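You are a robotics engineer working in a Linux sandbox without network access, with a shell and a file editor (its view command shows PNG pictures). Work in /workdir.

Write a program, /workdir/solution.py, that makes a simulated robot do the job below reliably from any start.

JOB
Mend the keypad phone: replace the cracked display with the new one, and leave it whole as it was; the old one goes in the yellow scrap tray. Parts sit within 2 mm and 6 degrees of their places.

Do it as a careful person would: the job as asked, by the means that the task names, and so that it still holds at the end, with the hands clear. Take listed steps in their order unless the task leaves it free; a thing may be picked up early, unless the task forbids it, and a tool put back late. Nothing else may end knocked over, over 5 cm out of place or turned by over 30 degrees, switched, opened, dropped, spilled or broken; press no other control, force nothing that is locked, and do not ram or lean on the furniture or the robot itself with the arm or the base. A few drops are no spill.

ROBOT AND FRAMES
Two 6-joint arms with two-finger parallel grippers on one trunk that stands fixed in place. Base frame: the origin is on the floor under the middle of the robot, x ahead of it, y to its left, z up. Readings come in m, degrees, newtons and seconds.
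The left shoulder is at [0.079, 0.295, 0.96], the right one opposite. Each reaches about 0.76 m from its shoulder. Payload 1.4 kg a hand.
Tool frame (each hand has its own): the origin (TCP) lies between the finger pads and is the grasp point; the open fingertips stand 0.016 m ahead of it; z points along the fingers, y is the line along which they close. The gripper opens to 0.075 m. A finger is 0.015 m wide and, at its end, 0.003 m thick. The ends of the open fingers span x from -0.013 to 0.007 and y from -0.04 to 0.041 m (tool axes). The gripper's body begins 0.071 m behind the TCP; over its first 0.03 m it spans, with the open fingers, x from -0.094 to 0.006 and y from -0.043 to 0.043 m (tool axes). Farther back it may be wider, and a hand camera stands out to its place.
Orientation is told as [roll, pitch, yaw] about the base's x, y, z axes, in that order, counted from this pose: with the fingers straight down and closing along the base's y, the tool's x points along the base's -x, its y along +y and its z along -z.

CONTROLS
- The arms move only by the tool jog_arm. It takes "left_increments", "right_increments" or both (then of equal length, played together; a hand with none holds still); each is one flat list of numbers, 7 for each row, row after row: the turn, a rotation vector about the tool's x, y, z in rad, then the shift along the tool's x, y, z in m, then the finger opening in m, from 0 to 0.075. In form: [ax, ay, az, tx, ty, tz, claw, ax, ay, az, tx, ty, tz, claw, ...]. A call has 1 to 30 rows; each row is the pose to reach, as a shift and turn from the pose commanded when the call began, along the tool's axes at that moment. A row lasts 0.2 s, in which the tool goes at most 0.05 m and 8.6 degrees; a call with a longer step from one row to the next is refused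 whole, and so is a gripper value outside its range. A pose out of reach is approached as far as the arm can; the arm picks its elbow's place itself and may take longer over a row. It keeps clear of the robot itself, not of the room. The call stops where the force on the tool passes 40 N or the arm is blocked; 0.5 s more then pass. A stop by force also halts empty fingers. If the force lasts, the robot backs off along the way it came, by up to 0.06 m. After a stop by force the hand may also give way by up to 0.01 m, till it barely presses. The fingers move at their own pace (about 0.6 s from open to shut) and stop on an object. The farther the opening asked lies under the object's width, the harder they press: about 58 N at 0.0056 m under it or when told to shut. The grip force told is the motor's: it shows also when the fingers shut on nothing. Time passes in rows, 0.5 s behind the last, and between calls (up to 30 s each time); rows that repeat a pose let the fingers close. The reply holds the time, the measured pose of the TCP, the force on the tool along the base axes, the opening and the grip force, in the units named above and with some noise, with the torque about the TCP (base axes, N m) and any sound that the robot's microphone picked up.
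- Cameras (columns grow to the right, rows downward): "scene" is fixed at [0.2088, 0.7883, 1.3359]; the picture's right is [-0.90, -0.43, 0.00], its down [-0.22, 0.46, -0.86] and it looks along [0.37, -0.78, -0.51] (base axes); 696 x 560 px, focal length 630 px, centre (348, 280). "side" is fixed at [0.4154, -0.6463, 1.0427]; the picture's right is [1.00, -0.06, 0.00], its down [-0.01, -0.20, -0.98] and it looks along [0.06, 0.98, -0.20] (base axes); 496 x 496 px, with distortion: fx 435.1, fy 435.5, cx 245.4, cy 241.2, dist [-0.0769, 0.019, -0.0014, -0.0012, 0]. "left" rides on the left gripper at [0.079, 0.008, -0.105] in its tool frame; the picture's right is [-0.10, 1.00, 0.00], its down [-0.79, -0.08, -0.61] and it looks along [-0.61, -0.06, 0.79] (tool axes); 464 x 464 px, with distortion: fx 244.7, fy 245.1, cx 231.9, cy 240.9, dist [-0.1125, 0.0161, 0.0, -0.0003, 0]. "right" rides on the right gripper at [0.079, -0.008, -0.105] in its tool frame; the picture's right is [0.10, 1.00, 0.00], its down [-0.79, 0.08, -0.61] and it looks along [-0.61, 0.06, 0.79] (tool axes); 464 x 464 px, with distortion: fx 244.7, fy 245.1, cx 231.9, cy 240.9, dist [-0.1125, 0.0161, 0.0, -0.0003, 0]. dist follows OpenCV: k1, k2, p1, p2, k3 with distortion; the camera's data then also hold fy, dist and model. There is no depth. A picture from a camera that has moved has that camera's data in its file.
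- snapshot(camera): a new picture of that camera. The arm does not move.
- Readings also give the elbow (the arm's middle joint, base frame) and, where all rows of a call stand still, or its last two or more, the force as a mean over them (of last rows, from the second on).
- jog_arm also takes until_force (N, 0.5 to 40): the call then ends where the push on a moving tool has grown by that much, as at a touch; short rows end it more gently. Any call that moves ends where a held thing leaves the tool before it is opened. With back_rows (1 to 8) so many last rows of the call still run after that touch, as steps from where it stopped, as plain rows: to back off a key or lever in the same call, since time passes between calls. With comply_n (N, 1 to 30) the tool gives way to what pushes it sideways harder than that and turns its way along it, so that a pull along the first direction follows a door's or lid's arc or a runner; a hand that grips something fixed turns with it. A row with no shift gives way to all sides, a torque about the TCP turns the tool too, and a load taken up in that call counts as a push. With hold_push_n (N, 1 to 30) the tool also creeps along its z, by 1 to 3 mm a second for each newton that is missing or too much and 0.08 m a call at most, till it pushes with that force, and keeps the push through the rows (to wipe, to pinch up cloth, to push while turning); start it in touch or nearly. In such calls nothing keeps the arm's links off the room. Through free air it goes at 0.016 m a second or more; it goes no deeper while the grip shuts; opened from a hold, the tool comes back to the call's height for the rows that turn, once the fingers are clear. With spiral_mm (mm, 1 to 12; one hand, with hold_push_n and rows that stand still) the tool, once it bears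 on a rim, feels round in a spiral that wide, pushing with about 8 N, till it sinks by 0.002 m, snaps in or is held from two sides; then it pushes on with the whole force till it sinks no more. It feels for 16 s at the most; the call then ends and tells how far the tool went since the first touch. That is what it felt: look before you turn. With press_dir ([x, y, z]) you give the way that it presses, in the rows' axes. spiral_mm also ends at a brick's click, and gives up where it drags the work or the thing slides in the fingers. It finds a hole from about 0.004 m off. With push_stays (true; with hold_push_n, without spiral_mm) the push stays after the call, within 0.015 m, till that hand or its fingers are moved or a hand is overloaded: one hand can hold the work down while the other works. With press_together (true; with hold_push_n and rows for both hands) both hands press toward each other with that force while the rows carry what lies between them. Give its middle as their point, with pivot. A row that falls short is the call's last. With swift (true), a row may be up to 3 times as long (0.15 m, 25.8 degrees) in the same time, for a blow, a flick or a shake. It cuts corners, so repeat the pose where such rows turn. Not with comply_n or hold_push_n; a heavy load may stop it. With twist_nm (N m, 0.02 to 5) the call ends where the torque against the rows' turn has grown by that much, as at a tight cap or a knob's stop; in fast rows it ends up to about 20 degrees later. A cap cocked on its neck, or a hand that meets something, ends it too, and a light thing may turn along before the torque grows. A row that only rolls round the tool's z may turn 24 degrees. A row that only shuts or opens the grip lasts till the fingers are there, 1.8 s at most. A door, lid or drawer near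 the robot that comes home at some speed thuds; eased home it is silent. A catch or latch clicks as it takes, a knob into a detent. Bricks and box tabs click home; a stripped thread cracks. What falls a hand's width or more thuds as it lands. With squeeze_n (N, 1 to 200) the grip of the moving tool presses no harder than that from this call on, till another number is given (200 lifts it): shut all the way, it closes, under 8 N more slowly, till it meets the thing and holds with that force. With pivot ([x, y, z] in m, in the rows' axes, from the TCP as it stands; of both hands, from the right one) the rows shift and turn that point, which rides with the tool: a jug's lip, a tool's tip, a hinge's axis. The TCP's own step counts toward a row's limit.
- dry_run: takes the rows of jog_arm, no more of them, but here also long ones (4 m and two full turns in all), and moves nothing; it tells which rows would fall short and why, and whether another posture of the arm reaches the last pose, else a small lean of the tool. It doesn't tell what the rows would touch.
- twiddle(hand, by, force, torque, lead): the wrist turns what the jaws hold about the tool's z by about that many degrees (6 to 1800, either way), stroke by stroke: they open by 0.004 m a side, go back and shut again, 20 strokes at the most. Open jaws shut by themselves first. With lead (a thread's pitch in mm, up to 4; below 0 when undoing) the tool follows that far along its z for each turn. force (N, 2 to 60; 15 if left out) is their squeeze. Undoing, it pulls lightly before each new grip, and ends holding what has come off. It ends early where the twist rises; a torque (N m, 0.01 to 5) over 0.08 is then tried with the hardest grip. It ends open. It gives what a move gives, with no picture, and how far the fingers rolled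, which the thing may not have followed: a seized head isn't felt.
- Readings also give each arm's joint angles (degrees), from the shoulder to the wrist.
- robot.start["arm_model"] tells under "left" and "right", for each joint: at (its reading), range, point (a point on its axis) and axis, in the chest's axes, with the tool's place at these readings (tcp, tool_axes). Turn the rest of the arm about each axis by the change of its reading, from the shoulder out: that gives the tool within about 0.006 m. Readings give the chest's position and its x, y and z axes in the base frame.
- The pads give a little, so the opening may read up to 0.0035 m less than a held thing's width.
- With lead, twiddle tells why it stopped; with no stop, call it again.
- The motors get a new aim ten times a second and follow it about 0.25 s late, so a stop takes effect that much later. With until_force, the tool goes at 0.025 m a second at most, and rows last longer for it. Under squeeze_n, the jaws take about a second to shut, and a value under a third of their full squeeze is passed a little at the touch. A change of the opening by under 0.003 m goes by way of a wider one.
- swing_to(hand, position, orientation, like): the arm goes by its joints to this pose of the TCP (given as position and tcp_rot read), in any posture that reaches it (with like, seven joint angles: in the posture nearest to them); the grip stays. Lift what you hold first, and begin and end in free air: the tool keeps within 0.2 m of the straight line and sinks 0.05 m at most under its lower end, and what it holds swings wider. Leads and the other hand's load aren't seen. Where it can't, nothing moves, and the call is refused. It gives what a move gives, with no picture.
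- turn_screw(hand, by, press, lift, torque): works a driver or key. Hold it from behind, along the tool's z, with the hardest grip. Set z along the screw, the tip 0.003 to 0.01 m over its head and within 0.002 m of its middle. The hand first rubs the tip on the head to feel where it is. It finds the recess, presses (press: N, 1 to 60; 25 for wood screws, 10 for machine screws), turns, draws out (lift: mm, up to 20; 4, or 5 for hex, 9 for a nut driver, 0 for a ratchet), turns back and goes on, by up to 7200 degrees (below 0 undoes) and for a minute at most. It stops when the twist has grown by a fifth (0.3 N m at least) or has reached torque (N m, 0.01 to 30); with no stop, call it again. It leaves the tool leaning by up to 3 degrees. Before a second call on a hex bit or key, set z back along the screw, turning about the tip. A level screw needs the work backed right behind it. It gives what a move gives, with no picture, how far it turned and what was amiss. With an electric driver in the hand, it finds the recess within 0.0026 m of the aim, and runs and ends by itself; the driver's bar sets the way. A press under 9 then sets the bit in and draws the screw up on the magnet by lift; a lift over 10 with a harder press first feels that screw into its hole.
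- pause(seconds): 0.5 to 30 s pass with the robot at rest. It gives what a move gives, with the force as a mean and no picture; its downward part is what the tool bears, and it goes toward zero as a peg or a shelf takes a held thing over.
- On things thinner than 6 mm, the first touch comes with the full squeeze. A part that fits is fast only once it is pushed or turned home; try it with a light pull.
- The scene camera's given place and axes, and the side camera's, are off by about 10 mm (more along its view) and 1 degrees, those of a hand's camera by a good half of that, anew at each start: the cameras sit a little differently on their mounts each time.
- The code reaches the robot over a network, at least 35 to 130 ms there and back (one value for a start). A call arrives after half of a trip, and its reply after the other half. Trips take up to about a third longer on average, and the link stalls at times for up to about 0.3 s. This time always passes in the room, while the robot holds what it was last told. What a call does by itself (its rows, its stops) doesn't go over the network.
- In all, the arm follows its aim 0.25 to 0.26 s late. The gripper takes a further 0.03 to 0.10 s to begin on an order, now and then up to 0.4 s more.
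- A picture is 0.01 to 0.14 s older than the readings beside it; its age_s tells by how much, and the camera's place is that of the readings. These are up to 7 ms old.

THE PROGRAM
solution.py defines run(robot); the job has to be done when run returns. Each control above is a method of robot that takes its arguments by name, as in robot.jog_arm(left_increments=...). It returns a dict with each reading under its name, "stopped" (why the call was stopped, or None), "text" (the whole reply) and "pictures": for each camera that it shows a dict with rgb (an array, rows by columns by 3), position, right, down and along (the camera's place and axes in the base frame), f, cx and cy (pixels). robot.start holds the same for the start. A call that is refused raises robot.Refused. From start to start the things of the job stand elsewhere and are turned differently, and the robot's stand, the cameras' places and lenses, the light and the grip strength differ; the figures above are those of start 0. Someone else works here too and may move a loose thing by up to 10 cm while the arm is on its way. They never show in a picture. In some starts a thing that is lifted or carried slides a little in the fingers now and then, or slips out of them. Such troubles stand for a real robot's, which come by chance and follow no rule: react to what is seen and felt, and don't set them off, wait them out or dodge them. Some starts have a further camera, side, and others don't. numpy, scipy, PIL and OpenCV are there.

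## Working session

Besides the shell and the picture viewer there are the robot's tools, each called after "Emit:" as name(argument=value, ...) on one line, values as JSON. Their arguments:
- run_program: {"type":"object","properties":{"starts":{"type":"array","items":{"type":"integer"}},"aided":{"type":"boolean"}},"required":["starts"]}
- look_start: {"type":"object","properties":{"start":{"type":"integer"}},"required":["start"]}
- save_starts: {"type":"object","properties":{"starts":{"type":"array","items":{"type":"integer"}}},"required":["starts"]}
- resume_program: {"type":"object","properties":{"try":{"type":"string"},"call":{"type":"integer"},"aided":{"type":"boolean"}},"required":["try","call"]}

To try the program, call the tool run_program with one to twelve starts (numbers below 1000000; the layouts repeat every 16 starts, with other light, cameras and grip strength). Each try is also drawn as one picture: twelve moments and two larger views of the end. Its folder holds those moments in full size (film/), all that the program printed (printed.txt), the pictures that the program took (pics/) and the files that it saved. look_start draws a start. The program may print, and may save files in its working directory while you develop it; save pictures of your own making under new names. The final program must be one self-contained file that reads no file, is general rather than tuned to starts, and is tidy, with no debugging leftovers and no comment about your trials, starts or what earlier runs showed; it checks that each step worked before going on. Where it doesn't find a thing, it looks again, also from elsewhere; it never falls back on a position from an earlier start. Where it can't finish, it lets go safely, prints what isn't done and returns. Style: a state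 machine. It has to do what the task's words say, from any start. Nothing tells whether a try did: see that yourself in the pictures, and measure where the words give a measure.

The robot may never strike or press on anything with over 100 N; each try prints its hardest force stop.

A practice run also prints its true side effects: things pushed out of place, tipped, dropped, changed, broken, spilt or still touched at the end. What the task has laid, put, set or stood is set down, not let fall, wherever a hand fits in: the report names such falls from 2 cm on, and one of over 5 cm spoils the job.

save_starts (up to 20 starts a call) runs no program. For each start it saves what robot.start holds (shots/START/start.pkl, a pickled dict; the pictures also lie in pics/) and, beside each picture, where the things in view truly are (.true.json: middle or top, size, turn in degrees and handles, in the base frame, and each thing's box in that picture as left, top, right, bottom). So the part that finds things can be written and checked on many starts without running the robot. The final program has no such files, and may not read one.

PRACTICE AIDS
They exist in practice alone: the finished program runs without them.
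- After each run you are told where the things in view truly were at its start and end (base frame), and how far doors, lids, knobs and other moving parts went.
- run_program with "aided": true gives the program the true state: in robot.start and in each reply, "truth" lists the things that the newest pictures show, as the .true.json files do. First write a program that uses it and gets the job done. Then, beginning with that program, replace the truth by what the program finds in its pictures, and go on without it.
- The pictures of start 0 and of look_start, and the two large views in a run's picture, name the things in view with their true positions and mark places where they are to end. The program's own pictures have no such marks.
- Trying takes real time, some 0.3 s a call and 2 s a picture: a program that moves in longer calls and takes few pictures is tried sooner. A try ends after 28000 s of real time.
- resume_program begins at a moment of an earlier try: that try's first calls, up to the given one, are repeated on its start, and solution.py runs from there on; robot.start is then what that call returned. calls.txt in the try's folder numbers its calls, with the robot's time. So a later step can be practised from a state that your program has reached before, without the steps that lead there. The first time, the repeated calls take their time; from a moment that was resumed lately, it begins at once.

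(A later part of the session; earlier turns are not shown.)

```bash
cd /workdir && sed -n 1,420p dev/sol.py
```

```text
"""Mend the keypad phone: swap its cracked display for the new one.

The cover and the display frame (with the keypad on it) are parked on the ribbed mat, the cracked
display goes into the scrap tray, and the new display, the frame and the cover are snapped in.

Lengths are in mm, angles in degrees, and heights count from the bench. A pose is a 4x4 matrix.
A hand's pose is that of the point between its fingertips, unturned when the fingers point down.
"""
from collections import namedtuple
from functools import lru_cache
from itertools import chain, product

import cv2
import numpy as np
from numpy.linalg import inv, norm
from scipy.spatial.transform import Rotation

BENCH = 740.0  # nominal height above the floor; each close look measures it anew


# ---------------------------------------------------------------- poses

def rotation(vector):
    return cv2.Rodrigues(np.radians(np.asarray(vector, float)))[0]


def rigid(turn, place):
    result = np.eye(4)
    result[:3, :3], result[:3, 3] = turn, place
    return result


def pose(x=0.0, y=0.0, z=0.0, yaw=0.0, pitch=0.0, roll=0.0):
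    return rigid(rotation([0, 0, yaw]) @ rotation([0, pitch, 0]) @ rotation([roll, 0, 0]), (x, y, z))


def twist(vector):
    """The pose of a shift (first three numbers) and a rotation vector (last three)."""
    return rigid(rotation(vector[3:]), vector[:3])


def untwist(frame):
    return np.r_[frame[:3, 3], np.degrees(Rotation.from_matrix(frame[:3, :3]).as_rotvec())]


def apply(frame, points):
    return np.asarray(points, float) @ frame[:3, :3].T + frame[:3, 3]


def line(start, goal, stride, least=1):
    """Poses from start to goal, at most stride and 5 degrees apart."""
    step = untwist(inv(start) @ goal)
    count = int(max(least, np.ceil(norm(step[:3]) / stride), np.ceil(norm(step[3:]) / 5)))
    return [start @ twist(step * (i + 1) / count) for i in range(count)]


def yaw_of(frame):
    return np.degrees(np.arctan2(frame[1, 0], frame[0, 0]))


def lean_of(frame):
    return np.degrees(np.arccos(np.clip(frame[2, 2], -1, 1)))


def levelled(frame):
    return pose(*frame[:3, 3], yaw_of(frame))


def raised(frame, height):
    return pose(z=height) @ frame


def apart(one, other):
    """Level distance between two poses."""
    return norm(one[:2, 3] - other[:2, 3])


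def from_base(position):
    return 1000 * np.asarray(position, float) - (0, 0, BENCH)


# ---------------------------------------------------------------- what the things look like

# Weights on red, green and blue that grow across an edge, going into the thing.
LIGHT, DARK, RED, GREEN, YELLOW, SLATE = range(6)
COLOURS = np.array([[1 / 3, 1 / 3, 1 / 3], [-1 / 3, -1 / 3, -1 / 3], [1, -.5, -.5],
                    [-.75, 1, -.25], [.5, .5, -1], [-2.05, -.05, 1.95]], np.float32)
UNSEEN = np.nan


def rectangle(x0, x1, y0, y1, radius=0.0):
    """A closed line, counter-clockwise. With a radius, every fourth piece is a straight side."""
    if not radius:
        return [(x0, y0), (x1, y0), (x1, y1), (x0, y1), (x0, y0)]
    centres = rectangle(x0 + radius, x1 - radius, y0 + radius, y1 - radius)[1:]
    points = [(x + radius * np.cos(a), y + radius * np.sin(a)) for k, (x, y) in enumerate(centres)
              for a in np.linspace(k - 1, k, 4) * np.pi / 2]
    return points[-1:] + points


def circle(x, y, radius):
    return [(x + radius * np.cos(a), y + radius * np.sin(a)) for a in np.linspace(0, 2 * np.pi, 13)]


def edge(corners, top, colour, foot=None, step=3.0, margin=1.5, without=()):
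    """Points along a line with the thing on its left: x, y, top, foot, tangent and colour.

    Where the wall under the line faces the camera, the edge shows at the foot of that wall."""
    rows = []
    for k, (a, b) in enumerate(zip(np.array(corners, float), np.array(corners[1:], float))):
        length = norm(b - a)
        count = 0 if k in without else max(1, int((length - 2 * margin) / step) + 1)
        for along in np.linspace(margin, length - margin, count) if count != 1 else [length / 2]:
            rows.append([*(a + (b - a) * along / length), top, top if foot is None else foot,
                         *((b - a) / length), 0, colour])
    return np.reshape(rows, (-1, 8))


class Shape:
    """The edges of a thing, its bounding box and the blocks that may hide some of the edges."""

    def __init__(self, edges, size, blocks=(), contrast=.7):
        self.edges = np.vstack(edges)
        self.contrast = contrast  # the least share of its edges in view that stand out against any ground
        self.size = np.array(size, float)
        self.blocks = np.reshape(blocks, (-1, 3, 2))
        self.radius = norm(self.edges[:, :2], axis=1).max()
        self.corners = np.array(list(product((-.5, .5), (-.5, .5), (0, 1)))) * self.size

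    def outline(self, eye):
        """Places, tangents and colours of the edge points that show from eye."""
        x, y, top, foot, dx, dy = self.edges.T[:6]
        facing = (eye[0] - x) * dy - (eye[1] - y) * dx > np.where(np.isnan(foot), .1 * (eye[2] - top), 0)
        points = np.c_[x, y, np.where(facing, foot, top)]
        shown = ~np.isnan(points[:, 2])
        for block in self.blocks:
            with np.errstate(all='ignore'):
                cuts = (block - points[..., None]) / (eye - points)[..., None]
            enter, leave = cuts.min(2).max(1), cuts.max(2).min(1)
            shown &= ~((leave > enter) & (enter > 0))
        return points[shown], self.edges[shown, 4:7], self.edges[shown, 7].astype(int)

    def distance(self, point):
        """Level distance of a point, given in the thing's frame, from the bounding box."""
        return norm(np.maximum(np.abs(point[:2]) - self.size[:2] / 2, 0))


def vice_edges():
    x0, x1, side, tab, reach = -92.0, 91.3, 45.0, 11.6, 66.7
    edges = [edge([(tab + 3, -side), (x1, -side), (x1, side), (tab + 3, side)], 9.25, SLATE, UNSEEN, 4, 3),
             edge([(-tab - 3, side), (x0, side), (x0, 12)], 9.25, SLATE, UNSEEN, 4, 3),
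             edge([(x0, -12), (x0, -side), (-tab - 3, -side)], 9.25, SLATE, UNSEEN, 4, 3),
             edge([(-58.3, 20.5), (-58.3, -20.5)], 30.5, RED),
             edge(rectangle(-44, 3, -22.3, 22.3), 35, GREEN, without=(1, 3))]
    for sign in (1, -1):
        corners = sign * np.array([(tab, side + 4), (tab, reach), (-tab, reach), (-tab, side + 4)])
        edges += [edge(corners, 5.15, SLATE, UNSEEN), edge(circle(0, sign * 57.15, 4.85), 8.0, LIGHT)]
    return edges


def cover_edges(base=0.0):
    return [edge(rectangle(-55.6, 56.0, -23.95, 23.95, 7.45), base + 7.8, RED, base + .3, 4, without=(12,)),
            edge(rectangle(12.65, 43.2, -16.65, 16.65)[::-1], base + 9, RED, margin=2),
            edge(rectangle(-43.0, -.5, -16.7, 16.7)[::-1], base + 9, RED, margin=2, without=(2,))]


def frame_edges():
    edges = [edge(rectangle(14.1, 42.5, -15.3, 15.3)[::-1], 5, LIGHT, margin=2),
             edge(rectangle(6, 50.7, -20.3, 20.3), 5, LIGHT, margin=2, without=(3,)),
             edge([(-49.9, 11), (-49.9, -11)], 1, LIGHT)]
    for row, column in product(range(6), (-1, 0, 1)):
        x, y = 7 * row - 39.5, 11 * column
        if row == 4 and column:
            key = rectangle(x - 3.2, x + 3.2, y - 5.15, y + 5.15)
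            edges.append(edge(key, 8, GREEN if column > 0 else RED, step=2))
        else:
            outer = np.flatnonzero([column < 0, row == 5, column > 0, row == 0])
            edges.append(edge(rectangle(x - 2.8, x + 2.8, y - 4.8, y + 4.8), 8, LIGHT, None, 5, 2.2, outer))
    return edges


def display_edges():
    body = [(-17.75, -11), (-17.75, -17.15), (18.55, -17.15), (18.55, 17.15), (-17.75, 17.15), (-17.75, 11)]
    return [edge(body, 4, LIGHT, step=2),
            edge(rectangle(-11.65, 16.5, -15.35, 15.35), 4, DARK, step=2),
            edge(rectangle(-17.75, -13.65, -8.7, 8.7), 4, YELLOW, step=2, without=(3,))]


def mat_edges(length, width):
    return [edge(rectangle(-length / 2, length / 2, -width / 2, width / 2), 2, GREEN, 0, length / 25, 7)]


def tray_edges():
    """A label may cover the middle of a long wall."""
    pieces = [([(-42, -60), (42, -60)], 0, 3.5), ([(50, -53), (50, -39)], 0, 1.5),
              ([(50, -39), (50, 39)], UNSEEN, 4), ([(50, 39), (50, 53)], 0, 1.5)]
    return [edge(sign * np.array(ends), 28, YELLOW, foot, step) for ends, foot, step in pieces for sign in (1, -1)]


Rib = namedtuple('Rib', 'y length width top')
RIBS = Rib(-70.3, 35.4, 27.6, 14), Rib(5.2, 83, 25.8, 14), Rib(78.3, 84, 28.2, 18)
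VICE_BLOCKS = [(-53, 53, -21, 21, 10, 34), (-72, -59, -25, 25, 10, 29), (59, 72, -25, 25, 10, 29),
               (-100, -86, -9, 9, 12, 30), (-90, 86, -44, 44, 0, 7)]
VICE = Shape(vice_edges(), (200, 134, 43), VICE_BLOCKS)
CLOSED_PHONE = Shape(vice_edges() + cover_edges(33), VICE.size, VICE_BLOCKS, contrast=.6)
RIBBED_MAT = Shape(mat_edges(190, 230)
                   + [edge(rectangle(-r.length / 2, r.length / 2, r.y - r.width / 2, r.y + r.width / 2),
                           r.top, LIGHT, step=4) for r in RIBS], (190, 230, 18), contrast=.6)
SPARES_MAT = Shape(mat_edges(90, 90), (90, 90, 14))
TRAY = Shape(tray_edges(), (100, 120, 28))
COVER = Shape(cover_edges(), (112, 48, 9))
FRAME = Shape(frame_edges(), (100, 40, 8))
DISPLAY = Shape(display_edges(), (36, 34, 4), contrast=.6)

# The outline of one finger: along the hand's x, outward from the pad, and up from the fingertip.
FINGER = np.array([(-11.2, 13.2, 54.05), (-9.23, 5.71, 30.93), (-6.12, 2.84, .29), (-6.12, 0, .29),
                   (7.29, 0, 1.43), (34.95, 0, 41.92)])
FINGER_ROOT = np.array([(62.7, 0, 82.4), (-12.6, 45, 71.0)])


def fingers(opening):
    rows = []
    for sign in (1, -1):
        corners = (FINGER + (0, opening / 2, 0)) * (1, sign, 1)
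        for a, b, count in zip(corners, corners[1:], (12, 12, 1, 6, 14)):
            for along in np.linspace(.12, .88, count) if count > 1 else (.45, .55):
                point = a + (b - a) * along
                rows.append([*point, point[2], *(sign * (b - a) / norm(b - a)), DARK])
    return Shape([rows], (0, 0, 0), contrast=.6)


# ---------------------------------------------------------------- finding things in pictures

Sighting = namedtuple('Sighting', 'pose matched shown even')  # even: no side of the thing is missing


def camera_pose(picture):
    u, _, vt = np.linalg.svd(np.transpose([picture['right'], picture['down'], picture['along']]))
    return rigid(u @ vt, from_base(picture['position']))


def white_balance(picture):
    """Gains that bring the bench and the walls to an even grey."""
    pixels = np.asarray(picture['rgb'], np.float32)[:280].reshape(-1, 3)
    total = pixels.sum(1) + 1
    pale = (total > np.median(total)) & (np.abs(pixels / total[:, None] - 1 / 3).max(1) < .09)
    return 190 / np.median(pixels[pale], 0)


class View:
    """One picture, the pose of its camera, and a mask of what is in the way."""

    def __init__(self, picture, gains):
        self.rgb = np.asarray(picture['rgb'], np.float32) * gains.astype(np.float32)
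        self.focal = np.array([picture['f'], picture.get('fy', picture['f'])], float)
        self.centre = np.array([picture['cx'], picture['cy']], float) - .5
        self.distortion = np.array(picture.get('dist', np.zeros(5)), float)
        self.pose = camera_pose(picture)
        self.mask = np.zeros(self.rgb.shape[:2], np.uint8)

    def project(self, frame, points):
        """Pixels of points given in a frame; those far outside the view land outside the picture."""
        points = apply(inv(self.pose) @ frame, points)
        depth = np.maximum(points[..., 2], norm(points[..., :2], axis=-1) / 2 + 1e-6)
        x, y = points[..., 0] / depth, points[..., 1] / depth
        k1, k2, p1, p2, k3 = self.distortion
        r = x * x + y * y
        gain = 1 + r * (k1 + r * (k2 + r * k3))
        bent = np.stack([x * gain + 2 * p1 * x * y + p2 * (r + 2 * x * x),
                         y * gain + 2 * p2 * x * y + p1 * (r + 2 * y * y)], -1)
        return bent * self.focal + self.centre

    @staticmethod
    def sample(image, pixels, outside=None):
        pixels = pixels.astype(np.float32)
        border = cv2.BORDER_REPLICATE if outside is None else cv2.BORDER_CONSTANT
        return cv2.remap(image, pixels[..., 0], pixels[..., 1], cv2.INTER_LINEAR, None, border, outside or 0)

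    def masked(self, outlines, border):
        """The mask with these polygons of pixels added, each widened by border."""
        added = np.zeros_like(self.mask)
        for pixels in outlines:
            cv2.fillPoly(added, [np.round(pixels).astype(np.int32)], 255)
        return self.mask | cv2.dilate(added, np.ones((2 * border + 1,) * 2, np.uint8))

    def without(self, things):
        corners = [self.project(thing.pose, thing.shape.corners).astype(np.float32) for thing in things]
        return self.masked([cv2.convexHull(pixels)[:, 0] for pixels in corners], 3)

    def patches(self, colour, height, least, most):
        """Poses at the middles of the patches of a colour whose area, at that height, fits."""
        cell, origin = 4.0, np.array([100.0, -600.0])
        grid = np.stack(np.meshgrid(np.arange(180), np.arange(340)), -1) * cell + origin
        pixels = self.project(pose(z=height), np.dstack([grid, np.zeros(grid.shape[:2])]))
        rgb = self.sample(self.rgb, pixels, 0)
        strong = rgb @ COLOURS[colour] > {RED: .45, GREEN: .25, YELLOW: .6}[colour] * (rgb.mean(2) + 20)
        if colour == RED:
            strong &= rgb[..., 1] < .62 * rgb[..., 0]
        strong = cv2.morphologyEx(strong.astype(np.uint8), cv2.MORPH_CLOSE, np.ones((5, 5), np.uint8))
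        _, _, stats, middles = cv2.connectedComponentsWithStats(strong)
        areas = stats[:, cv2.CC_STAT_AREA] * cell ** 2
        return [pose(*(middles[k] * cell + origin)) for k in np.argsort(-areas)
                if k and least < areas[k] < most][:4]

    def search(self, shape, guess, reach, turn, mask):
        """The likeliest poses in the plane of guess, within reach and turn of it."""
        eye = (inv(guess) @ self.pose)[:3, 3]
        cell = 1.6 * norm(eye) / self.focal[0]
        shifts, rim = int(reach / cell) + 1, int(shape.radius / cell) + 2
        axis = cell * np.arange(-shifts - rim, shifts + rim + 1)
        soft = cv2.GaussianBlur(self.rgb, (0, 0), .8)

        @lru_cache(None)
        def slopes(level, colour):
            pixels = self.project(guess, np.stack(np.meshgrid(axis, axis, [level * cell]), -1)[:, :, 0])
            down, across = np.gradient(cv2.GaussianBlur(self.sample(soft, pixels) @ COLOURS[colour], (0, 0), .7))
            return (across - 1j * down) * (self.sample(mask, pixels, 255) == 0)

        span, found = 2 * shifts + 1, []
        turns = int(np.ceil(np.radians(turn) * shape.radius / (2 * cell)))
        for yaw in np.linspace(-turn, turn, 2 * turns + 1):
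            turned = pose(yaw=yaw)
            points, tangents, colours = shape.outline(apply(inv(turned), eye))
            points, tangents = apply(turned, points), apply(turned, tangents)
            tangents -= (eye - points) * (tangents[:, 2] / (eye - points)[:, 2])[:, None]
            inward = np.exp(1j * np.arctan2(tangents[:, 0], -tangents[:, 1])).astype(np.complex64)
            cells = np.round(points / cell).astype(int) + (rim, rim, 0)
            score = np.zeros((span, span), np.float32)
            for k in range(0, len(points), len(points) // 120 + 1):
                column, row, level = cells[k]
                slope = slopes(level, colours[k])[row:row + span, column:column + span]
                score += np.clip((slope * inward[k]).real, -4, 10)
            row, column = np.unravel_index(score.argmax(), score.shape)
            found.append((score.max(), guess @ pose((column - shifts) * cell, (row - shifts) * cell, 0, yaw)))
        best = []
        for _, frame in sorted(found, key=lambda item: -item[0]):
            if all(np.abs(apply(frame - other, shape.corners)).max() > 4 * cell for other in best):
                best.append(frame)
            if len(best) == 3:
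                break
        return best

    def match(self, shape, frame, span, mask):
        """For each edge point in view: its place, side, normal and pixel, and the picture's edge within span."""
        points, tangents, colours = shape.outline((inv(frame) @ self.pose)[:3, 3])
        pixels = self.project(frame, points)
        shown = self.sample(mask, pixels[None], 255)[0] == 0
        shown &= ((pixels > 3) & (pixels < np.array(mask.shape[::-1]) - 4)).all(1)
        points, tangents, pixels, colours = points[shown], tangents[shown], pixels[shown], colours[shown]
        sides = np.round(np.arctan2(tangents[:, 1], tangents[:, 0]) * 2 / np.pi) % 4
        along = self.project(frame, points + .1 * tangents) - pixels
        along /= norm(along, axis=1, keepdims=True) + 1e-12
        normals = along[:, ::-1] * (1, -1)
        if not len(points):
            return points, sides, normals, pixels, np.zeros(0)
        steps = np.arange(-span - 1, span + 1.01, .5)
        across = pixels[:, None] + normals[:, None] * steps[:, None]
        rgb = sum(self.sample(self.rgb, across + side * along[:, None]) for side in (-1.5, 0, 1.5)) / 3
        profile = (rgb * COLOURS[colours][:, None]).sum(-1)
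        slope, middles = (profile[:, 3:] - profile[:, :-3]) / 1.5, steps[3:] - .75
        peaks = (slope[:, 1:-1] >= slope[:, :-2]) & (slope[:, 1:-1] >= slope[:, 2:]) & (slope[:, 1:-1] > 2.5)
        best = 1 + (peaks * slope[:, 1:-1] * np.exp(-.5 * (middles[1:-1] / span) ** 2)).argmax(1)
        before, peak, after = (slope[np.arange(len(best)), best + k] for k in (-1, 0, 1))
        offsets = middles[best] + .25 * (before - after) / np.minimum(before - 2 * peak + after, -1e-6)
        return points, sides, normals, pixels, np.where(peaks.any(1), offsets, np.inf)

    def fit(self, shape, guess, slack, mask):
        """Draw the shape onto the picture's edges; slack tells how far each of its six freedoms may go."""
        change, weight = np.zeros(6), 1 / np.square(slack)
        for span in (5, 4, 3, 2, 2):
            points, _, normals, pixels, offsets = self.match(shape, guess @ twist(change), span, mask)
            hit = np.isfinite(offsets)
            points, normals = points[hit], normals[hit]
            wanted = (pixels[hit] * normals).sum(1) + offsets[hit]
            for _ in range(3):
                errors = np.array([(self.project(guess @ twist(change + step), points) * normals).sum(1) - wanted
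                                   for step in .01 * np.eye(7, 6, -1)])
                slopes = (errors[1:] - errors[0]) / .01
                trusted = slopes / (1 + (errors[0] / max(.6, span / 5)) ** 2)
                change -= np.linalg.solve(trusted @ slopes.T + np.diag(weight), trusted @ errors[0] + weight * change)
        _, sides, _, _, offsets = self.match(shape, guess @ twist(change), 2, mask)
        hit = np.abs(offsets) < .8
        even = all(side.size < 8 or side.mean() > .3 for side in (hit[sides == k] for k in range(4)))
        return Sighting(guess @ twist(change), int(hit.sum()), hit.size, even)

    def locate(self, shape, guess, slack, reach, turn, heights=(0,), mask=None, check=None, share=.2, sure=.85):
        """The pose of the shape near guess, or None where not even that share of its edges is found.

        The search goes from height to height, and ends once the share sure of the edges in view fits."""
        mask = self.mask if mask is None else mask
        searches = (self.search(shape, guess @ pose(z=z), reach, turn, mask) for z in heights)
        good = []
        for starts in chain([[guess]], searches):
            good += [s for s in (self.fit(shape, start, slack, mask) for start in starts)
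                     if s.even and s.matched > max(shape.contrast * s.shown, share * len(shape.edges))
                     and (check is None or check(self, s.pose))]
            good.sort(key=lambda s: s.shown - 3 * s.matched)
            if good and good[0].matched > sure * good[0].shown:
                break
        return good[0].pose if good else None


def is_cracked(view, frame):
    """Cracks make a bright pattern on the glass of a display, while a glare on whole glass is smooth."""
    x, y = np.array(list(product(np.linspace(-8, 12, 13), np.linspace(-7, 10, 13)))).T
    grey = view.sample(view.rgb, view.project(frame, np.c_[x, y, np.full_like(x, 4)])[None])[0].mean(1)
    smooth = np.c_[np.ones_like(x), x, y, x * x, x * y, y * y]
    return np.median(np.abs(grey - smooth @ np.linalg.lstsq(smooth, grey, rcond=None)[0])) > 8


def is_whole(view, frame):
    return not is_cracked(view, frame)


# ---------------------------------------------------------------- the robot

TOOL = rigid(np.diag([-1, 1, -1]), (0, 0, 15))  # the TCP in the frame of the fingertips
JOINTS = [0, 1, 3, 4, 5, 6]  # the readings that belong to real joints
UPRIGHT = np.array([0, 1, 1, 1, 0, 0], bool)  # the joints that move the hand in the arm's plane
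FRICTION = np.array([.22, .6, .35, .4, .35, .35])  # by how much a moving joint trails its aim
```

Emit:
run_program(starts=[4,5,6,7,8,10])

```text
start 4: the program ran to its end; ended at 311 s after 183 calls; force stops 0; side effects: none; picture: runs/027_start4/film.png
truly, at the start (base frame, m): rubber keypad middle [0.468, 0.05, 0.78], turned -90.0 degrees; new display middle [0.405, -0.107, 0.756], turned -91.0 degrees; steel display frame middle [0.49, 0.05, 0.777], turned -90.0 degrees; red front cover middle [0.49, 0.05, 0.777], turned -90.0 degrees; cracked display middle [0.516, 0.05, 0.777], turned -90.0 degrees; yellow scrap tray top [0.525, -0.112, 0.744], turned -90.0 degrees; green spares mat middle [0.405, -0.107, 0.747], turned -91.0 degrees; green ribbed mat middle [0.434, 0.28, 0.749], turned -115.0 degrees; yellow scrap tray middle [0.525, -0.112, 0.754], turned -90.0 degrees
truly, at the end (base frame, m): rubber keypad middle [0.468, 0.05, 0.78], turned -90.0 degrees; new display middle [0.516, 0.05, 0.777], turned -90.0 degrees; steel display frame middle [0.49, 0.05, 0.777], turned -90.0 degrees; red front cover middle [0.49, 0.05, 0.777], turned -90.0 degrees; cracked display middle [0.518, -0.104, 0.746], turned -133.0 degrees; yellow scrap tray top [0.525, -0.111, 0.744], turned -91.0 degrees; green ribbed mat middle [0.434, 0.28, 0.749], turned -115.0 degrees; green spares mat middle [0.405, -0.107, 0.747], turned -91.0 degrees; yellow scrap tray middle [0.525, -0.111, 0.754], turned -91.0 degrees

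start 5: the program ran to its end; ended at 458 s after 269 calls; force stops 0; side effects: none; picture: runs/027_start5/film.png
truly, at the start (base frame, m): rubber keypad middle [0.468, 0.1, 0.78], turned -90.0 degrees; new display middle [0.391, -0.059, 0.756], turned -81.0 degrees; red front cover middle [0.49, 0.1, 0.777], turned -90.0 degrees; cracked display middle [0.516, 0.1, 0.777], turned -90.0 degrees; yellow scrap tray top [0.594, -0.131, 0.744], turned -72.0 degrees; green spares mat middle [0.391, -0.059, 0.747], turned -81.0 degrees; green ribbed mat middle [0.548, 0.363, 0.749], turned -104.0 degrees; yellow scrap tray middle [0.594, -0.131, 0.754], turned -72.0 degrees
truly, at the end (base frame, m): rubber keypad middle [0.468, 0.1, 0.78], turned -90.0 degrees; new display middle [0.516, 0.1, 0.777], turned -90.0 degrees; steel display frame middle [0.49, 0.1, 0.777], turned -90.0 degrees; red front cover middle [0.49, 0.1, 0.777], turned -90.0 degrees; cracked display middle [0.584, -0.138, 0.746], turned -71.0 degrees; yellow scrap tray top [0.594, -0.135, 0.744], turned -72.0 degrees; green ribbed mat middle [0.548, 0.363, 0.749], turned -104.0 degrees; green spares mat middle [0.391, -0.06, 0.747], turned -81.0 degrees; yellow scrap tray middle [0.594, -0.135, 0.754], turned -72.0 degrees

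start 6: the program ran to its end; ended at 234 s after 150 calls; force stops 0; side effects: none; picture: runs/027_start6/film.png
truly, at the start (base frame, m): rubber keypad middle [0.418, 0.2, 0.78], turned -90.0 degrees; new display middle [0.379, 0.06, 0.756], turned -56.0 degrees; steel display frame middle [0.44, 0.2, 0.777], turned -90.0 degrees; red front cover middle [0.44, 0.2, 0.777], turned -90.0 degrees; cracked display middle [0.466, 0.2, 0.777], turned -90.0 degrees; yellow scrap tray top [0.522, 0.074, 0.744], turned -92.0 degrees; green spares mat middle [0.379, 0.06, 0.747], turned -56.0 degrees; green ribbed mat middle [0.408, 0.418, 0.749], turned -67.0 degrees; yellow scrap tray middle [0.522, 0.074, 0.754], turned -92.0 degrees
truly, at the end (base frame, m): rubber keypad middle [0.418, 0.2, 0.78], turned -90.0 degrees; new display middle [0.466, 0.2, 0.777], turned -90.0 degrees; steel display frame middle [0.44, 0.2, 0.777], turned -90.0 degrees; red front cover middle [0.44, 0.2, 0.777], turned -90.0 degrees; cracked display middle [0.512, 0.081, 0.746], turned -117.0 degrees; yellow scrap tray top [0.523, 0.077, 0.744], turned -92.0 degrees; green ribbed mat middle [0.408, 0.418, 0.749], turned -67.0 degrees; green spares mat middle [0.379, 0.06, 0.747], turned -56.0 degrees; yellow scrap tray middle [0.523, 0.077, 0.754], turned -92.0 degrees

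start 7: the program ran to its end; ended at 264 s after 173 calls; force stops 0; side effects: none; picture: runs/027_start7/film.png
truly, at the start (base frame, m): rubber keypad middle [0.418, 0.15, 0.78], turned -90.0 degrees; new display middle [0.377, -0.047, 0.756], turned -90.0 degrees; steel display frame middle [0.44, 0.15, 0.777], turned -90.0 degrees; red front cover middle [0.44, 0.15, 0.777], turned -90.0 degrees; cracked display middle [0.466, 0.15, 0.777], turned -90.0 degrees; yellow scrap tray top [0.521, -0.023, 0.744], turned -80.0 degrees; green spares mat middle [0.377, -0.047, 0.747], turned -90.0 degrees; yellow scrap tray middle [0.521, -0.023, 0.754], turned -80.0 degrees; green ribbed mat middle [0.375, 0.364, 0.749], turned -77.0 degrees
truly, at the end (base frame, m): rubber keypad middle [0.418, 0.15, 0.78], turned -90.0 degrees; new display middle [0.466, 0.15, 0.777], turned -90.0 degrees; steel display frame middle [0.44, 0.15, 0.777], turned -90.0 degrees; red front cover middle [0.44, 0.15, 0.777], turned -90.0 degrees; cracked display middle [0.514, -0.014, 0.746], turned -124.0 degrees; yellow scrap tray top [0.522, -0.02, 0.744], turned -80.0 degrees; green ribbed mat middle [0.375, 0.364, 0.749], turned -77.0 degrees; green spares mat middle [0.377, -0.047, 0.747], turned -90.0 degrees; yellow scrap tray middle [0.522, -0.02, 0.754], turned -80.0 degrees

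start 8: the program ran to its end; ended at 129 s after 99 calls; force stops 0; side effects: none; picture: runs/027_start8/film.png
truly, at the start (base frame, m): rubber keypad middle [0.368, 0.2, 0.78], turned -90.0 degrees; new display middle [0.319, 0.059, 0.756], turned -64.0 degrees; steel display frame middle [0.39, 0.2, 0.777], turned -90.0 degrees; red front cover middle [0.39, 0.2, 0.777], turned -90.0 degrees; cracked display middle [0.416, 0.2, 0.777], turned -90.0 degrees; yellow scrap tray top [0.497, -0.021, 0.744], turned -97.0 degrees; green spares mat middle [0.319, 0.059, 0.747], turned -64.0 degrees; yellow scrap tray middle [0.497, -0.021, 0.754], turned -97.0 degrees; green ribbed mat middle [0.453, 0.461, 0.749], turned -104.0 degrees; keypad phone leaflet middle [0.695, 0.285, 0.873], turned -92.0 degrees
truly, at the end (base frame, m): rubber keypad middle [0.368, 0.2, 0.78], turned -90.0 degrees; new display middle [0.319, 0.059, 0.756], turned -64.0 degrees; steel display frame middle [0.39, 0.2, 0.777], turned -90.0 degrees; red front cover middle [0.47, 0.538, 0.755], turned -104.0 degrees; cracked display middle [0.416, 0.2, 0.777], turned -90.0 degrees; yellow scrap tray top [0.497, -0.021, 0.744], turned -97.0 degrees; green ribbed mat middle [0.453, 0.461, 0.749], turned -104.0 degrees; green spares mat middle [0.319, 0.059, 0.747], turned -64.0 degrees; yellow scrap tray middle [0.497, -0.021, 0.754], turned -97.0 degrees; keypad phone leaflet middle [0.695, 0.285, 0.873], turned -92.0 degrees
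Not done: the display frame is not put in its place on the ribbed mat.
Not done: the cracked display is not put in its place on the scrap tray.
Not done: the new display is not put in its place on the phone.
Not done: the display frame is not put in its place on the phone.
Not done: the cover is not put in its place on the phone.

start 10: the program ran to its end; ended at 229 s after 150 calls; force stops 0; side effects: none; picture: runs/027_start10/film.png
truly, at the start (base frame, m): rubber keypad middle [0.468, 0.15, 0.78], turned -90.0 degrees; new display middle [0.366, -0.017, 0.756], turned -95.0 degrees; red front cover middle [0.49, 0.15, 0.777], turned -90.0 degrees; cracked display middle [0.516, 0.15, 0.777], turned -90.0 degrees; yellow scrap tray top [0.548, -0.028, 0.744], turned -89.0 degrees; green spares mat middle [0.366, -0.017, 0.747], turned -95.0 degrees; green ribbed mat middle [0.467, 0.365, 0.749], turned -114.0 degrees; yellow scrap tray middle [0.548, -0.028, 0.754], turned -89.0 degrees
truly, at the end (base frame, m): rubber keypad middle [0.446, 0.379, 0.759], turned -114.0 degrees; new display middle [0.366, -0.017, 0.756], turned -96.0 degrees; steel display frame middle [0.466, 0.37, 0.756], turned -114.0 degrees; red front cover middle [0.499, 0.436, 0.755], turned -114.0 degrees; cracked display middle [0.54, -0.023, 0.746], turned -127.0 degrees; yellow scrap tray top [0.547, -0.028, 0.744], turned -89.0 degrees; green ribbed mat middle [0.467, 0.365, 0.749], turned -114.0 degrees; green spares mat middle [0.366, -0.017, 0.747], turned -95.0 degrees
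Not done: the new display is not put in its place on the phone.
Not done: the display frame is not put in its place on the phone.
Not done: the cover is not put in its place on the phone.
```

```bash
cd /workdir && sed -n 420,800p dev/sol.py
```

```text
FRICTION = np.array([.22, .6, .35, .4, .35, .35])  # by how much a moving joint trails its aim
STIFFNESS = np.array([1.4, 1.4, 1.4, .17, .17, .17])  # N m for each degree that it trails

# A stretched arm sags and shakes, and a leaning hand brings its camera down to the bench.
Margin = namedtuple('Margin', 'elbow spare lean')  # least bend, least way to a joint's stop, most lean
MARGINS = AMPLE, FAIR, BARE = Margin(52, 8, 33), Margin(44, 5, 36), Margin(36, 3, 38)


class Setback(Exception):
    """A move did not go as meant."""


class Link:
    """Passes calls to the robot and counts the catches that snap shut, less those that pop open."""

    def __init__(self, robot):
        self.robot, self.catches = robot, 0
        self.gains = {name: white_balance(picture) for name, picture in robot.start['pictures'].items()}

    def call(self, name, **arguments):
        reply = getattr(self.robot, name)(**arguments)
        for text in reply['text'].splitlines():
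            if text.startswith('heard'):
                self.catches += text.count('snap') - text.count('pop')
        return reply

    def picture(self, camera):
        return self.call('snapshot', camera=camera)['pictures'][camera]


class Arm:
    """Kinematics, from the arm model that the robot tells."""

    def __init__(self, start, side):
        model = start['arm_model'][side]
        chest = rigid(np.transpose(start['chest axes']), from_base(start['chest position']))
        self.zero = np.array(model['at'], float)[JOINTS]
        self.limits = np.array(model['range'], float)[JOINTS].T
        self.points = apply(chest, 1000 * np.array(model['point'])[JOINTS])
        self.axes = np.array(model['axis'])[JOINTS] @ chest[:3, :3].T
        self.axes /= norm(self.axes, axis=1, keepdims=True)
        tip = chest @ rigid(np.transpose(model['tool_axes']), 1000 * np.array(model['tcp'])) @ inv(TOOL)
        self.tip = twist(untwist(tip))

    def forward(self, joints):
        """The hand's pose, and its motion for one degree of each joint."""
        frame, points, axes = np.eye(4), [], []
        for point, axis, angle in zip(self.points, self.axes, joints - self.zero):
            points.append(apply(frame, point))
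            axes.append(frame[:3, :3] @ axis)
            turn = rotation(axis * angle)
            frame = frame @ rigid(turn, point - turn @ point)
        frame = frame @ self.tip
        return frame, np.c_[np.radians(np.cross(axes, frame[:3, 3] - points)), axes].T

    def inverse(self, goal, joints):
        """The joint angles for a pose, or None where it is out of reach."""
        scale = np.array([1, 1, 1, 5, 5, 5])
        for _ in range(30):
            frame, motion = self.forward(joints)
            error = scale * untwist(rigid(goal[:3, :3] @ frame[:3, :3].T, (goal - frame)[:3, 3]))
            if norm(error) < .005:
                return joints
            motion = motion * scale[:, None]
            step = np.linalg.solve(motion.T @ motion + .02 * np.eye(6), motion.T @ error)
            joints = np.clip(joints + step * min(1, 20 / np.abs(step).max()), *self.limits)
        return None


class Hand:
    """One arm with its gripper and camera. Its readings are corrected by what the camera sees."""

    def __init__(self, link, side):
        self.link, self.side = link, side
        start = link.robot.start
        self.arm = Arm(start, side)
        self.home = pose(270, 370 if side == 'left' else -320, 200)
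        self.lean, self.rise = np.eye(3), 0.0  # corrections; the lean turns with the arm about its shoulder
        self.read(start)
        self.aim, self.opening, self.holding = self.reading, 75.0, None
        view = View(start['pictures'][side], link.gains[side])
        self.nominal_mount = inv(self.reading) @ view.pose
        slack, heights = (10, 10, 10, .6, .6, .6), range(-24, 25, 8)
        tips = view.locate(fingers(self.width), self.reading, slack, 24, 0, heights, sure=1)
        self.mount = self.nominal_mount if tips is None else inv(tips) @ view.pose

    def read(self, reply):
        self.angles = reply[self.side + '_joint angles']
        self.width = 1000 * reply[self.side + '_width']
        turn = Rotation.from_euler('xyz', reply[self.side + '_tcp_rot'], degrees=True).as_matrix()
        self.reading = rigid(turn, from_base(reply[self.side + '_position'])) @ pose(z=-TOOL[2, 3])

    def bearing(self, frame):
        """The turn about the vertical with which the arm points at a pose."""
        x, y = frame[:2, 3] - self.arm.points[0, :2]
        return rotation([0, 0, np.degrees(np.arctan2(y, x))])

    def corrected(self, frame, lean, rise):
        bearing = self.bearing(frame)
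        return rigid(bearing @ lean @ bearing.T @ frame[:3, :3], frame[:3, 3] + (0, 0, rise))

    @property
    def pose(self):
        return self.corrected(self.reading, self.lean, self.rise)

    @property
    def joints(self):
        near = np.array(self.angles, float)[JOINTS]
        exact = self.arm.inverse(self.reading, near)
        return near if exact is None else exact

    def solve(self, goal, near):
        return self.arm.inverse(self.corrected(goal, self.lean.T, -self.rise), near)

    def reaches(self, goal, margin=AMPLE):
        joints = self.solve(goal, self.arm.zero) if lean_of(goal) < margin.lean else None
        return joints is not None and joints[2] > margin.elbow and np.abs(joints - self.arm.limits).min() > margin.spare

    def view(self, picture=None):
        picture = picture or self.link.picture(self.side)
        view = View(picture, self.link.gains[self.side])
        self.reading = view.pose @ inv(self.nominal_mount)
        view.pose = self.pose @ self.mount
        finger = np.r_[FINGER, FINGER_ROOT] + (0, self.width / 2, 0)
        outlines = [view.project(self.pose, finger * (1, sign, 1)) for sign in (1, -1)]
        view.mask = view.masked(outlines, 1)
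        view.mask[int(min(outline[-2, 1] for outline in outlines)):] = 255
        return view

    def level(self, view, seen):
        """Correct the hand's height and lean by a thing that lies flat on the bench; give its true pose."""
        relative, upward = inv(self.pose) @ seen, self.bearing(self.pose).T @ seen[:3, 2]
        self.lean = rotation(np.degrees(np.cross(upward, (0, 0, 1)))) @ self.lean
        self.rise -= (self.pose @ relative)[2, 3]
        view.pose = self.pose @ self.mount
        return levelled(self.pose @ relative)

    def anchor_aim(self):
        """Make the arm's aim known again by telling it to go where it stands."""
        self.aim = self.reading
        turn = Rotation.from_matrix(self.aim[:3, :3]).as_euler('xyz', degrees=True)
        place = ((self.aim @ TOOL)[:3, 3] + (0, 0, BENCH)) / 1000
        try:
            self.read(self.link.call('swing_to', hand=self.side, position=place.tolist(),
                                     orientation=turn.tolist(), like=list(self.angles)))
        except self.link.robot.Refused:
            pass

    def send(self, aims, **options):
        """Play these aims, one a row."""
        aims = [aim for start, goal in zip([self.aim] + aims, aims) for aim in line(start, goal, 35)]
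        for first in range(0, len(aims), 30):
            rows, batch = [], aims[first:first + 30]
            for aim in batch:
                step = untwist(inv(self.aim @ TOOL) @ aim @ TOOL)
                rows += [*np.radians(step[3:]), *(step[:3] / 1000), self.opening / 1000]
            reply = self.link.call('jog_arm', **{self.side + '_increments': [float(v) for v in rows]}, **options)
            self.read(reply)
            self.aim = batch[-1]
            if reply['stopped']:
                self.anchor_aim()
                raise Setback(f'the arm stopped: {reply["stopped"]}')
            if self.holding and self.width < self.holding.width - 4:
                raise Setback(f'the {self.holding.name} left the fingers')

    def follow(self, path, fine=False):
        """Go through these poses, each joint's aim leading by as much as friction holds it back.

        In a fine move the sideways joints get there early and are shaken free of their friction."""
        joints = [self.joints]
        for goal in path:
            joints.append(self.solve(goal, joints[-1]))
            if joints[-1] is None:
                raise Setback('a pose is out of reach')
        joints, count = np.array(joints), len(path)
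        aims = joints[1:] + FRICTION * np.clip(np.diff(joints, axis=0) * count / .25, -1, 1)
        if fine:
            rows = np.arange(1, count + 1)
            shake = (-1.0) ** rows * (1.7 - 1.3 * rows / count) * (rows < count)
            aims = np.where(UPRIGHT, aims, joints[np.minimum(2 * rows, count)] + np.outer(shake, FRICTION))
        self.send([self.arm.forward(aim)[0] for aim in aims])

    def move(self, goal, stride=12):
        self.follow(line(self.pose, goal, stride))

    def creep(self, goal):
        self.follow(line(self.pose, goal, max(1.5, norm((goal - self.pose)[:3, 3]) / 16), 7), fine=True)

    def nudge(self, height):
        self.send(line(self.aim, raised(self.aim, height), 2, 2))

    def press(self, force, wiggle=0.0):
        """Push straight down with this force, and circle the aim by wiggle."""
        joints = self.joints
        torques = -force * np.degrees(self.arm.forward(joints)[1][2]) / 1000
        aim = self.arm.forward(joints + torques / STIFFNESS)[0]
        circling = [pose(wiggle * np.cos(a), wiggle * np.sin(a)) @ aim for a in np.arange(8) * np.pi / 2]
        self.send(line(self.aim, aim, 4) + (circling + [aim] if wiggle else []))

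    def relax(self):
        self.press(-.5)

    def touch_down(self):
        """Sink with a light push until something bears the hand."""
        for _ in range(20):
            height = self.pose[2, 3]
            self.press(5)
            if self.pose[2, 3] > height - 1.5:
                return

    def grip(self, opening, squeeze=None):
        self.opening = opening
        self.send([self.aim] * 2, **({'squeeze_n': squeeze} if squeeze else {}))

    def still_holds(self):
        """Shut the fingers again, since a stop may have halted them, and see whether they meet the part."""
        try:
            self.grip(self.opening)
        except Setback:
            return False
        return True


# ---------------------------------------------------------------- the things on the bench

class Fixture:
    """A thing that lies flat on the bench. It is spotted by a patch: colour, height and range of area."""

    def __init__(self, name, shape, patch):
        self.name, self.shape, self.patch, self.pose = name, shape, patch, None

    def distance(self, frame):
        return self.shape.distance((inv(self.pose) @ frame)[:3, 3])


class Part:
    """A part of the phone. Its place is kept relative to the fixture or the hand that bears it."""

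    def __init__(self, name, shape, seat, grip_x, depths, widths, squeeze, clear, check=None):
        self.name, self.shape, self.check = name, shape, check
        self.seat = seat  # its pose in the vice
        self.grip_x = grip_x  # where along it the fingers take it
        self.least, self.depth, self.most = depths  # heights of the fingertips above its bottom
        self.width, self.opening, self.parting = widths  # of the fingers: on it, coming to it and leaving it
        self.squeeze = squeeze
        self.clear = clear  # the height above its seat from which on nothing touches it
        self.base, self.offset, self.fast = None, np.eye(4), False

    @property
    def pose(self):
        return self.base.pose @ self.offset

    def put(self, base, frame):
        self.base, self.offset, self.fast = base, inv(base.pose) @ frame, False

    def fasten(self, vice):
        self.base, self.offset, self.fast = vice, self.seat, True

    def grip(self, tilt, turn):
        """The hand's pose in the part's frame, with the fingers tilted forward."""
        return pose(self.grip_x, 0, self.depth + 6.7 * np.sin(np.radians(tilt)), turn, -tilt)


# ---------------------------------------------------------------- the job

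Step = namedtuple('Step', 'part fixture goals')  # goals: the part's possible poses on the fixture
Choice = namedtuple('Choice', 'tilt hand grip')

HIGH, LOW = 63, 48  # heights of the fingertips on their way: over the phone, and elsewhere
LEVELS = (0, 13, 35, 24)  # heights at which a lost part may lie
TILTS = range(0, 29, 4)
PUSHES = (6, 9, 12)  # rising forces with which a part is pushed home
MOST_TRIES = 14  # for each step
NEAR = (6, 6, 4, 1.5, 1.5, 4)  # slack of a fit: a fixture seen from close by
FAR = (20, 20, 15, 3, 3, 6)  # a fixture seen from afar
LYING = (6, 6, 3, 2, 2, 6)  # a part that lies where it was put
PINCHED = (4, 4, 3, .7, .7, 4)  # such a part, when the fingers have just shut on it
FALLEN = (8, 8, 10, 12, 12, 8)  # a part that may lie anyhow
HELD = (4, 1, 3, 1, 5, 2)  # a part between the fingers
CLOSE_AREAS = [(8, 3, (0, 5, -5))]  # reach, turn and heights of the search for a fixture
WIDE_AREAS = [(35, 10, (0, 7, -7, 14, -14, 21, -21)), (120, 35, (0, 10, -10))]


class Job:
    """The state machine. Each state is a method that returns the next state, or None at the end."""

    def __init__(self, robot):
        self.link = Link(robot)
        self.hands = [Hand(self.link, 'left'), Hand(self.link, 'right')]
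        self.hand = self.hands[0]
        self.vice = Fixture('phone', CLOSED_PHONE, (RED, 40, 1500, 11000))
        self.mat = Fixture('ribbed mat', RIBBED_MAT, (GREEN, 2, 12000, 60000))
        self.spares = Fixture('spares mat', SPARES_MAT, (GREEN, 2, 2500, 11000))
        self.tray = Fixture('scrap tray', TRAY, (YELLOW, 14, 3000, 24000))
        self.fixtures = [self.vice, self.mat, self.spares, self.tray]
        self.cover = Part('cover', COVER, pose(0, 0, 33), 0, (.8, 4.2, 6.3), (47.2, 66, 66), 45, 11)
        self.frame = Part('display frame', FRAME, pose(0, 0, 35), 18, (0, 3, 4), (39.1, 53, 53), 35, 6)
        self.old, self.new = (Part(name, DISPLAY, pose(26, 0, 35), 0, depths, (33, 42, 39), 25, 4, check)
                              for name, depths, check in (('cracked display', (-3, 1.7, 3), is_cracked),
                                                          ('new display', (.3, 2.1, 3.1), is_whole)))
        self.parts = [self.cover, self.frame, self.old, self.new]
        self.steps = [Step(self.cover, self.mat, lambda: [self.mat.pose @ pose(0, RIBS[2].y, 10.5)]),
                      Step(self.frame, self.mat, lambda: [self.mat.pose @ pose(0, RIBS[1].y, 13.6)]),
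                      Step(self.old, self.tray, self.tray_goals)]
        self.steps += [Step(part, self.vice, lambda part=part: [self.vice.pose @ part.seat])
                       for part in (self.new, self.frame, self.cover)]
        self.tries = 0
        self.grip = None  # the hand's planned pose in the frame of the part
        self.margins = MARGINS  # those that are good enough for putting the part down
        self.stopover = None  # a free place beside a fixture, where one grip cannot do the whole way

    def run(self):
        state = self.survey
        while state:
            try:
                state = state()
            except (Setback, self.link.robot.Refused) as setback:
                print(f'Setback: {setback}.')
                self.tries += 1
                state = None if state == self.finish else self.recover if self.tries < MOST_TRIES else self.finish
        for step in self.steps:
            print(f'Not done: the {step.part.name} is not put in its place on the {step.fixture.name}.')

    @property
    def part(self):
        return self.steps[0].part

    # ---- seeing

    def placed_parts(self):
        return [part for part in self.parts if part.base]

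    def nearest_fixture(self, frame):
        return min(self.fixtures, key=lambda fixture: fixture.distance(frame))

    def spot(self, view, fixture):
        """Look for a fixture all over the picture."""
        mask = view.without([self.hand.holding] if self.hand.holding else [])
        for guess in view.patches(*fixture.patch):
            seen = view.locate(fixture.shape, guess, FAR, fixture.shape.radius / 2, 90, mask=mask, share=.4, sure=1)
            if seen is not None:
                eye, ray = view.pose[:3, 3], (seen - view.pose)[:3, 3]
                fixture.pose = pose(*(eye - ray * eye[2] / ray[2]), yaw_of(seen))
                return True
        return False

    def fixed_views(self):
        for camera in ('scene', 'side'):
            if camera in self.link.gains:
                yield View(self.link.picture(camera), self.link.gains[camera])

    def wide_views(self):
        """Views of the whole bench, each from another place."""
        yield from self.fixed_views()
        for y in (150, 330, -30, -200):
            outlook = pose(370, y, 180)
            hands = [self.hand] if self.hand.holding else self.hands
            hand = next((hand for hand in hands if hand.reaches(outlook)), None)
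            if hand:
                self.use(hand)
                self.travel(outlook)
                yield hand.view()

    def look(self, widely=False):
        """Take a picture with the working hand, and find the held part and the nearest fixture in it."""
        hand = self.hand
        view = hand.view()
        if hand.holding:
            self.see_held(view, hand.holding)
        fixture = self.nearest_fixture(hand.pose)
        mask = view.without(self.placed_parts())
        for area in WIDE_AREAS if widely else CLOSE_AREAS:
            seen = view.locate(fixture.shape, fixture.pose, NEAR, *area, mask=mask)
            if seen is not None:
                fixture.pose = hand.level(view, seen)
                return view, fixture
        return view, None

    def see_held(self, view, part):
        seen = view.locate(part.shape, part.pose, HELD, 15, 4, (0, -3, 3))
        if seen is not None:
```

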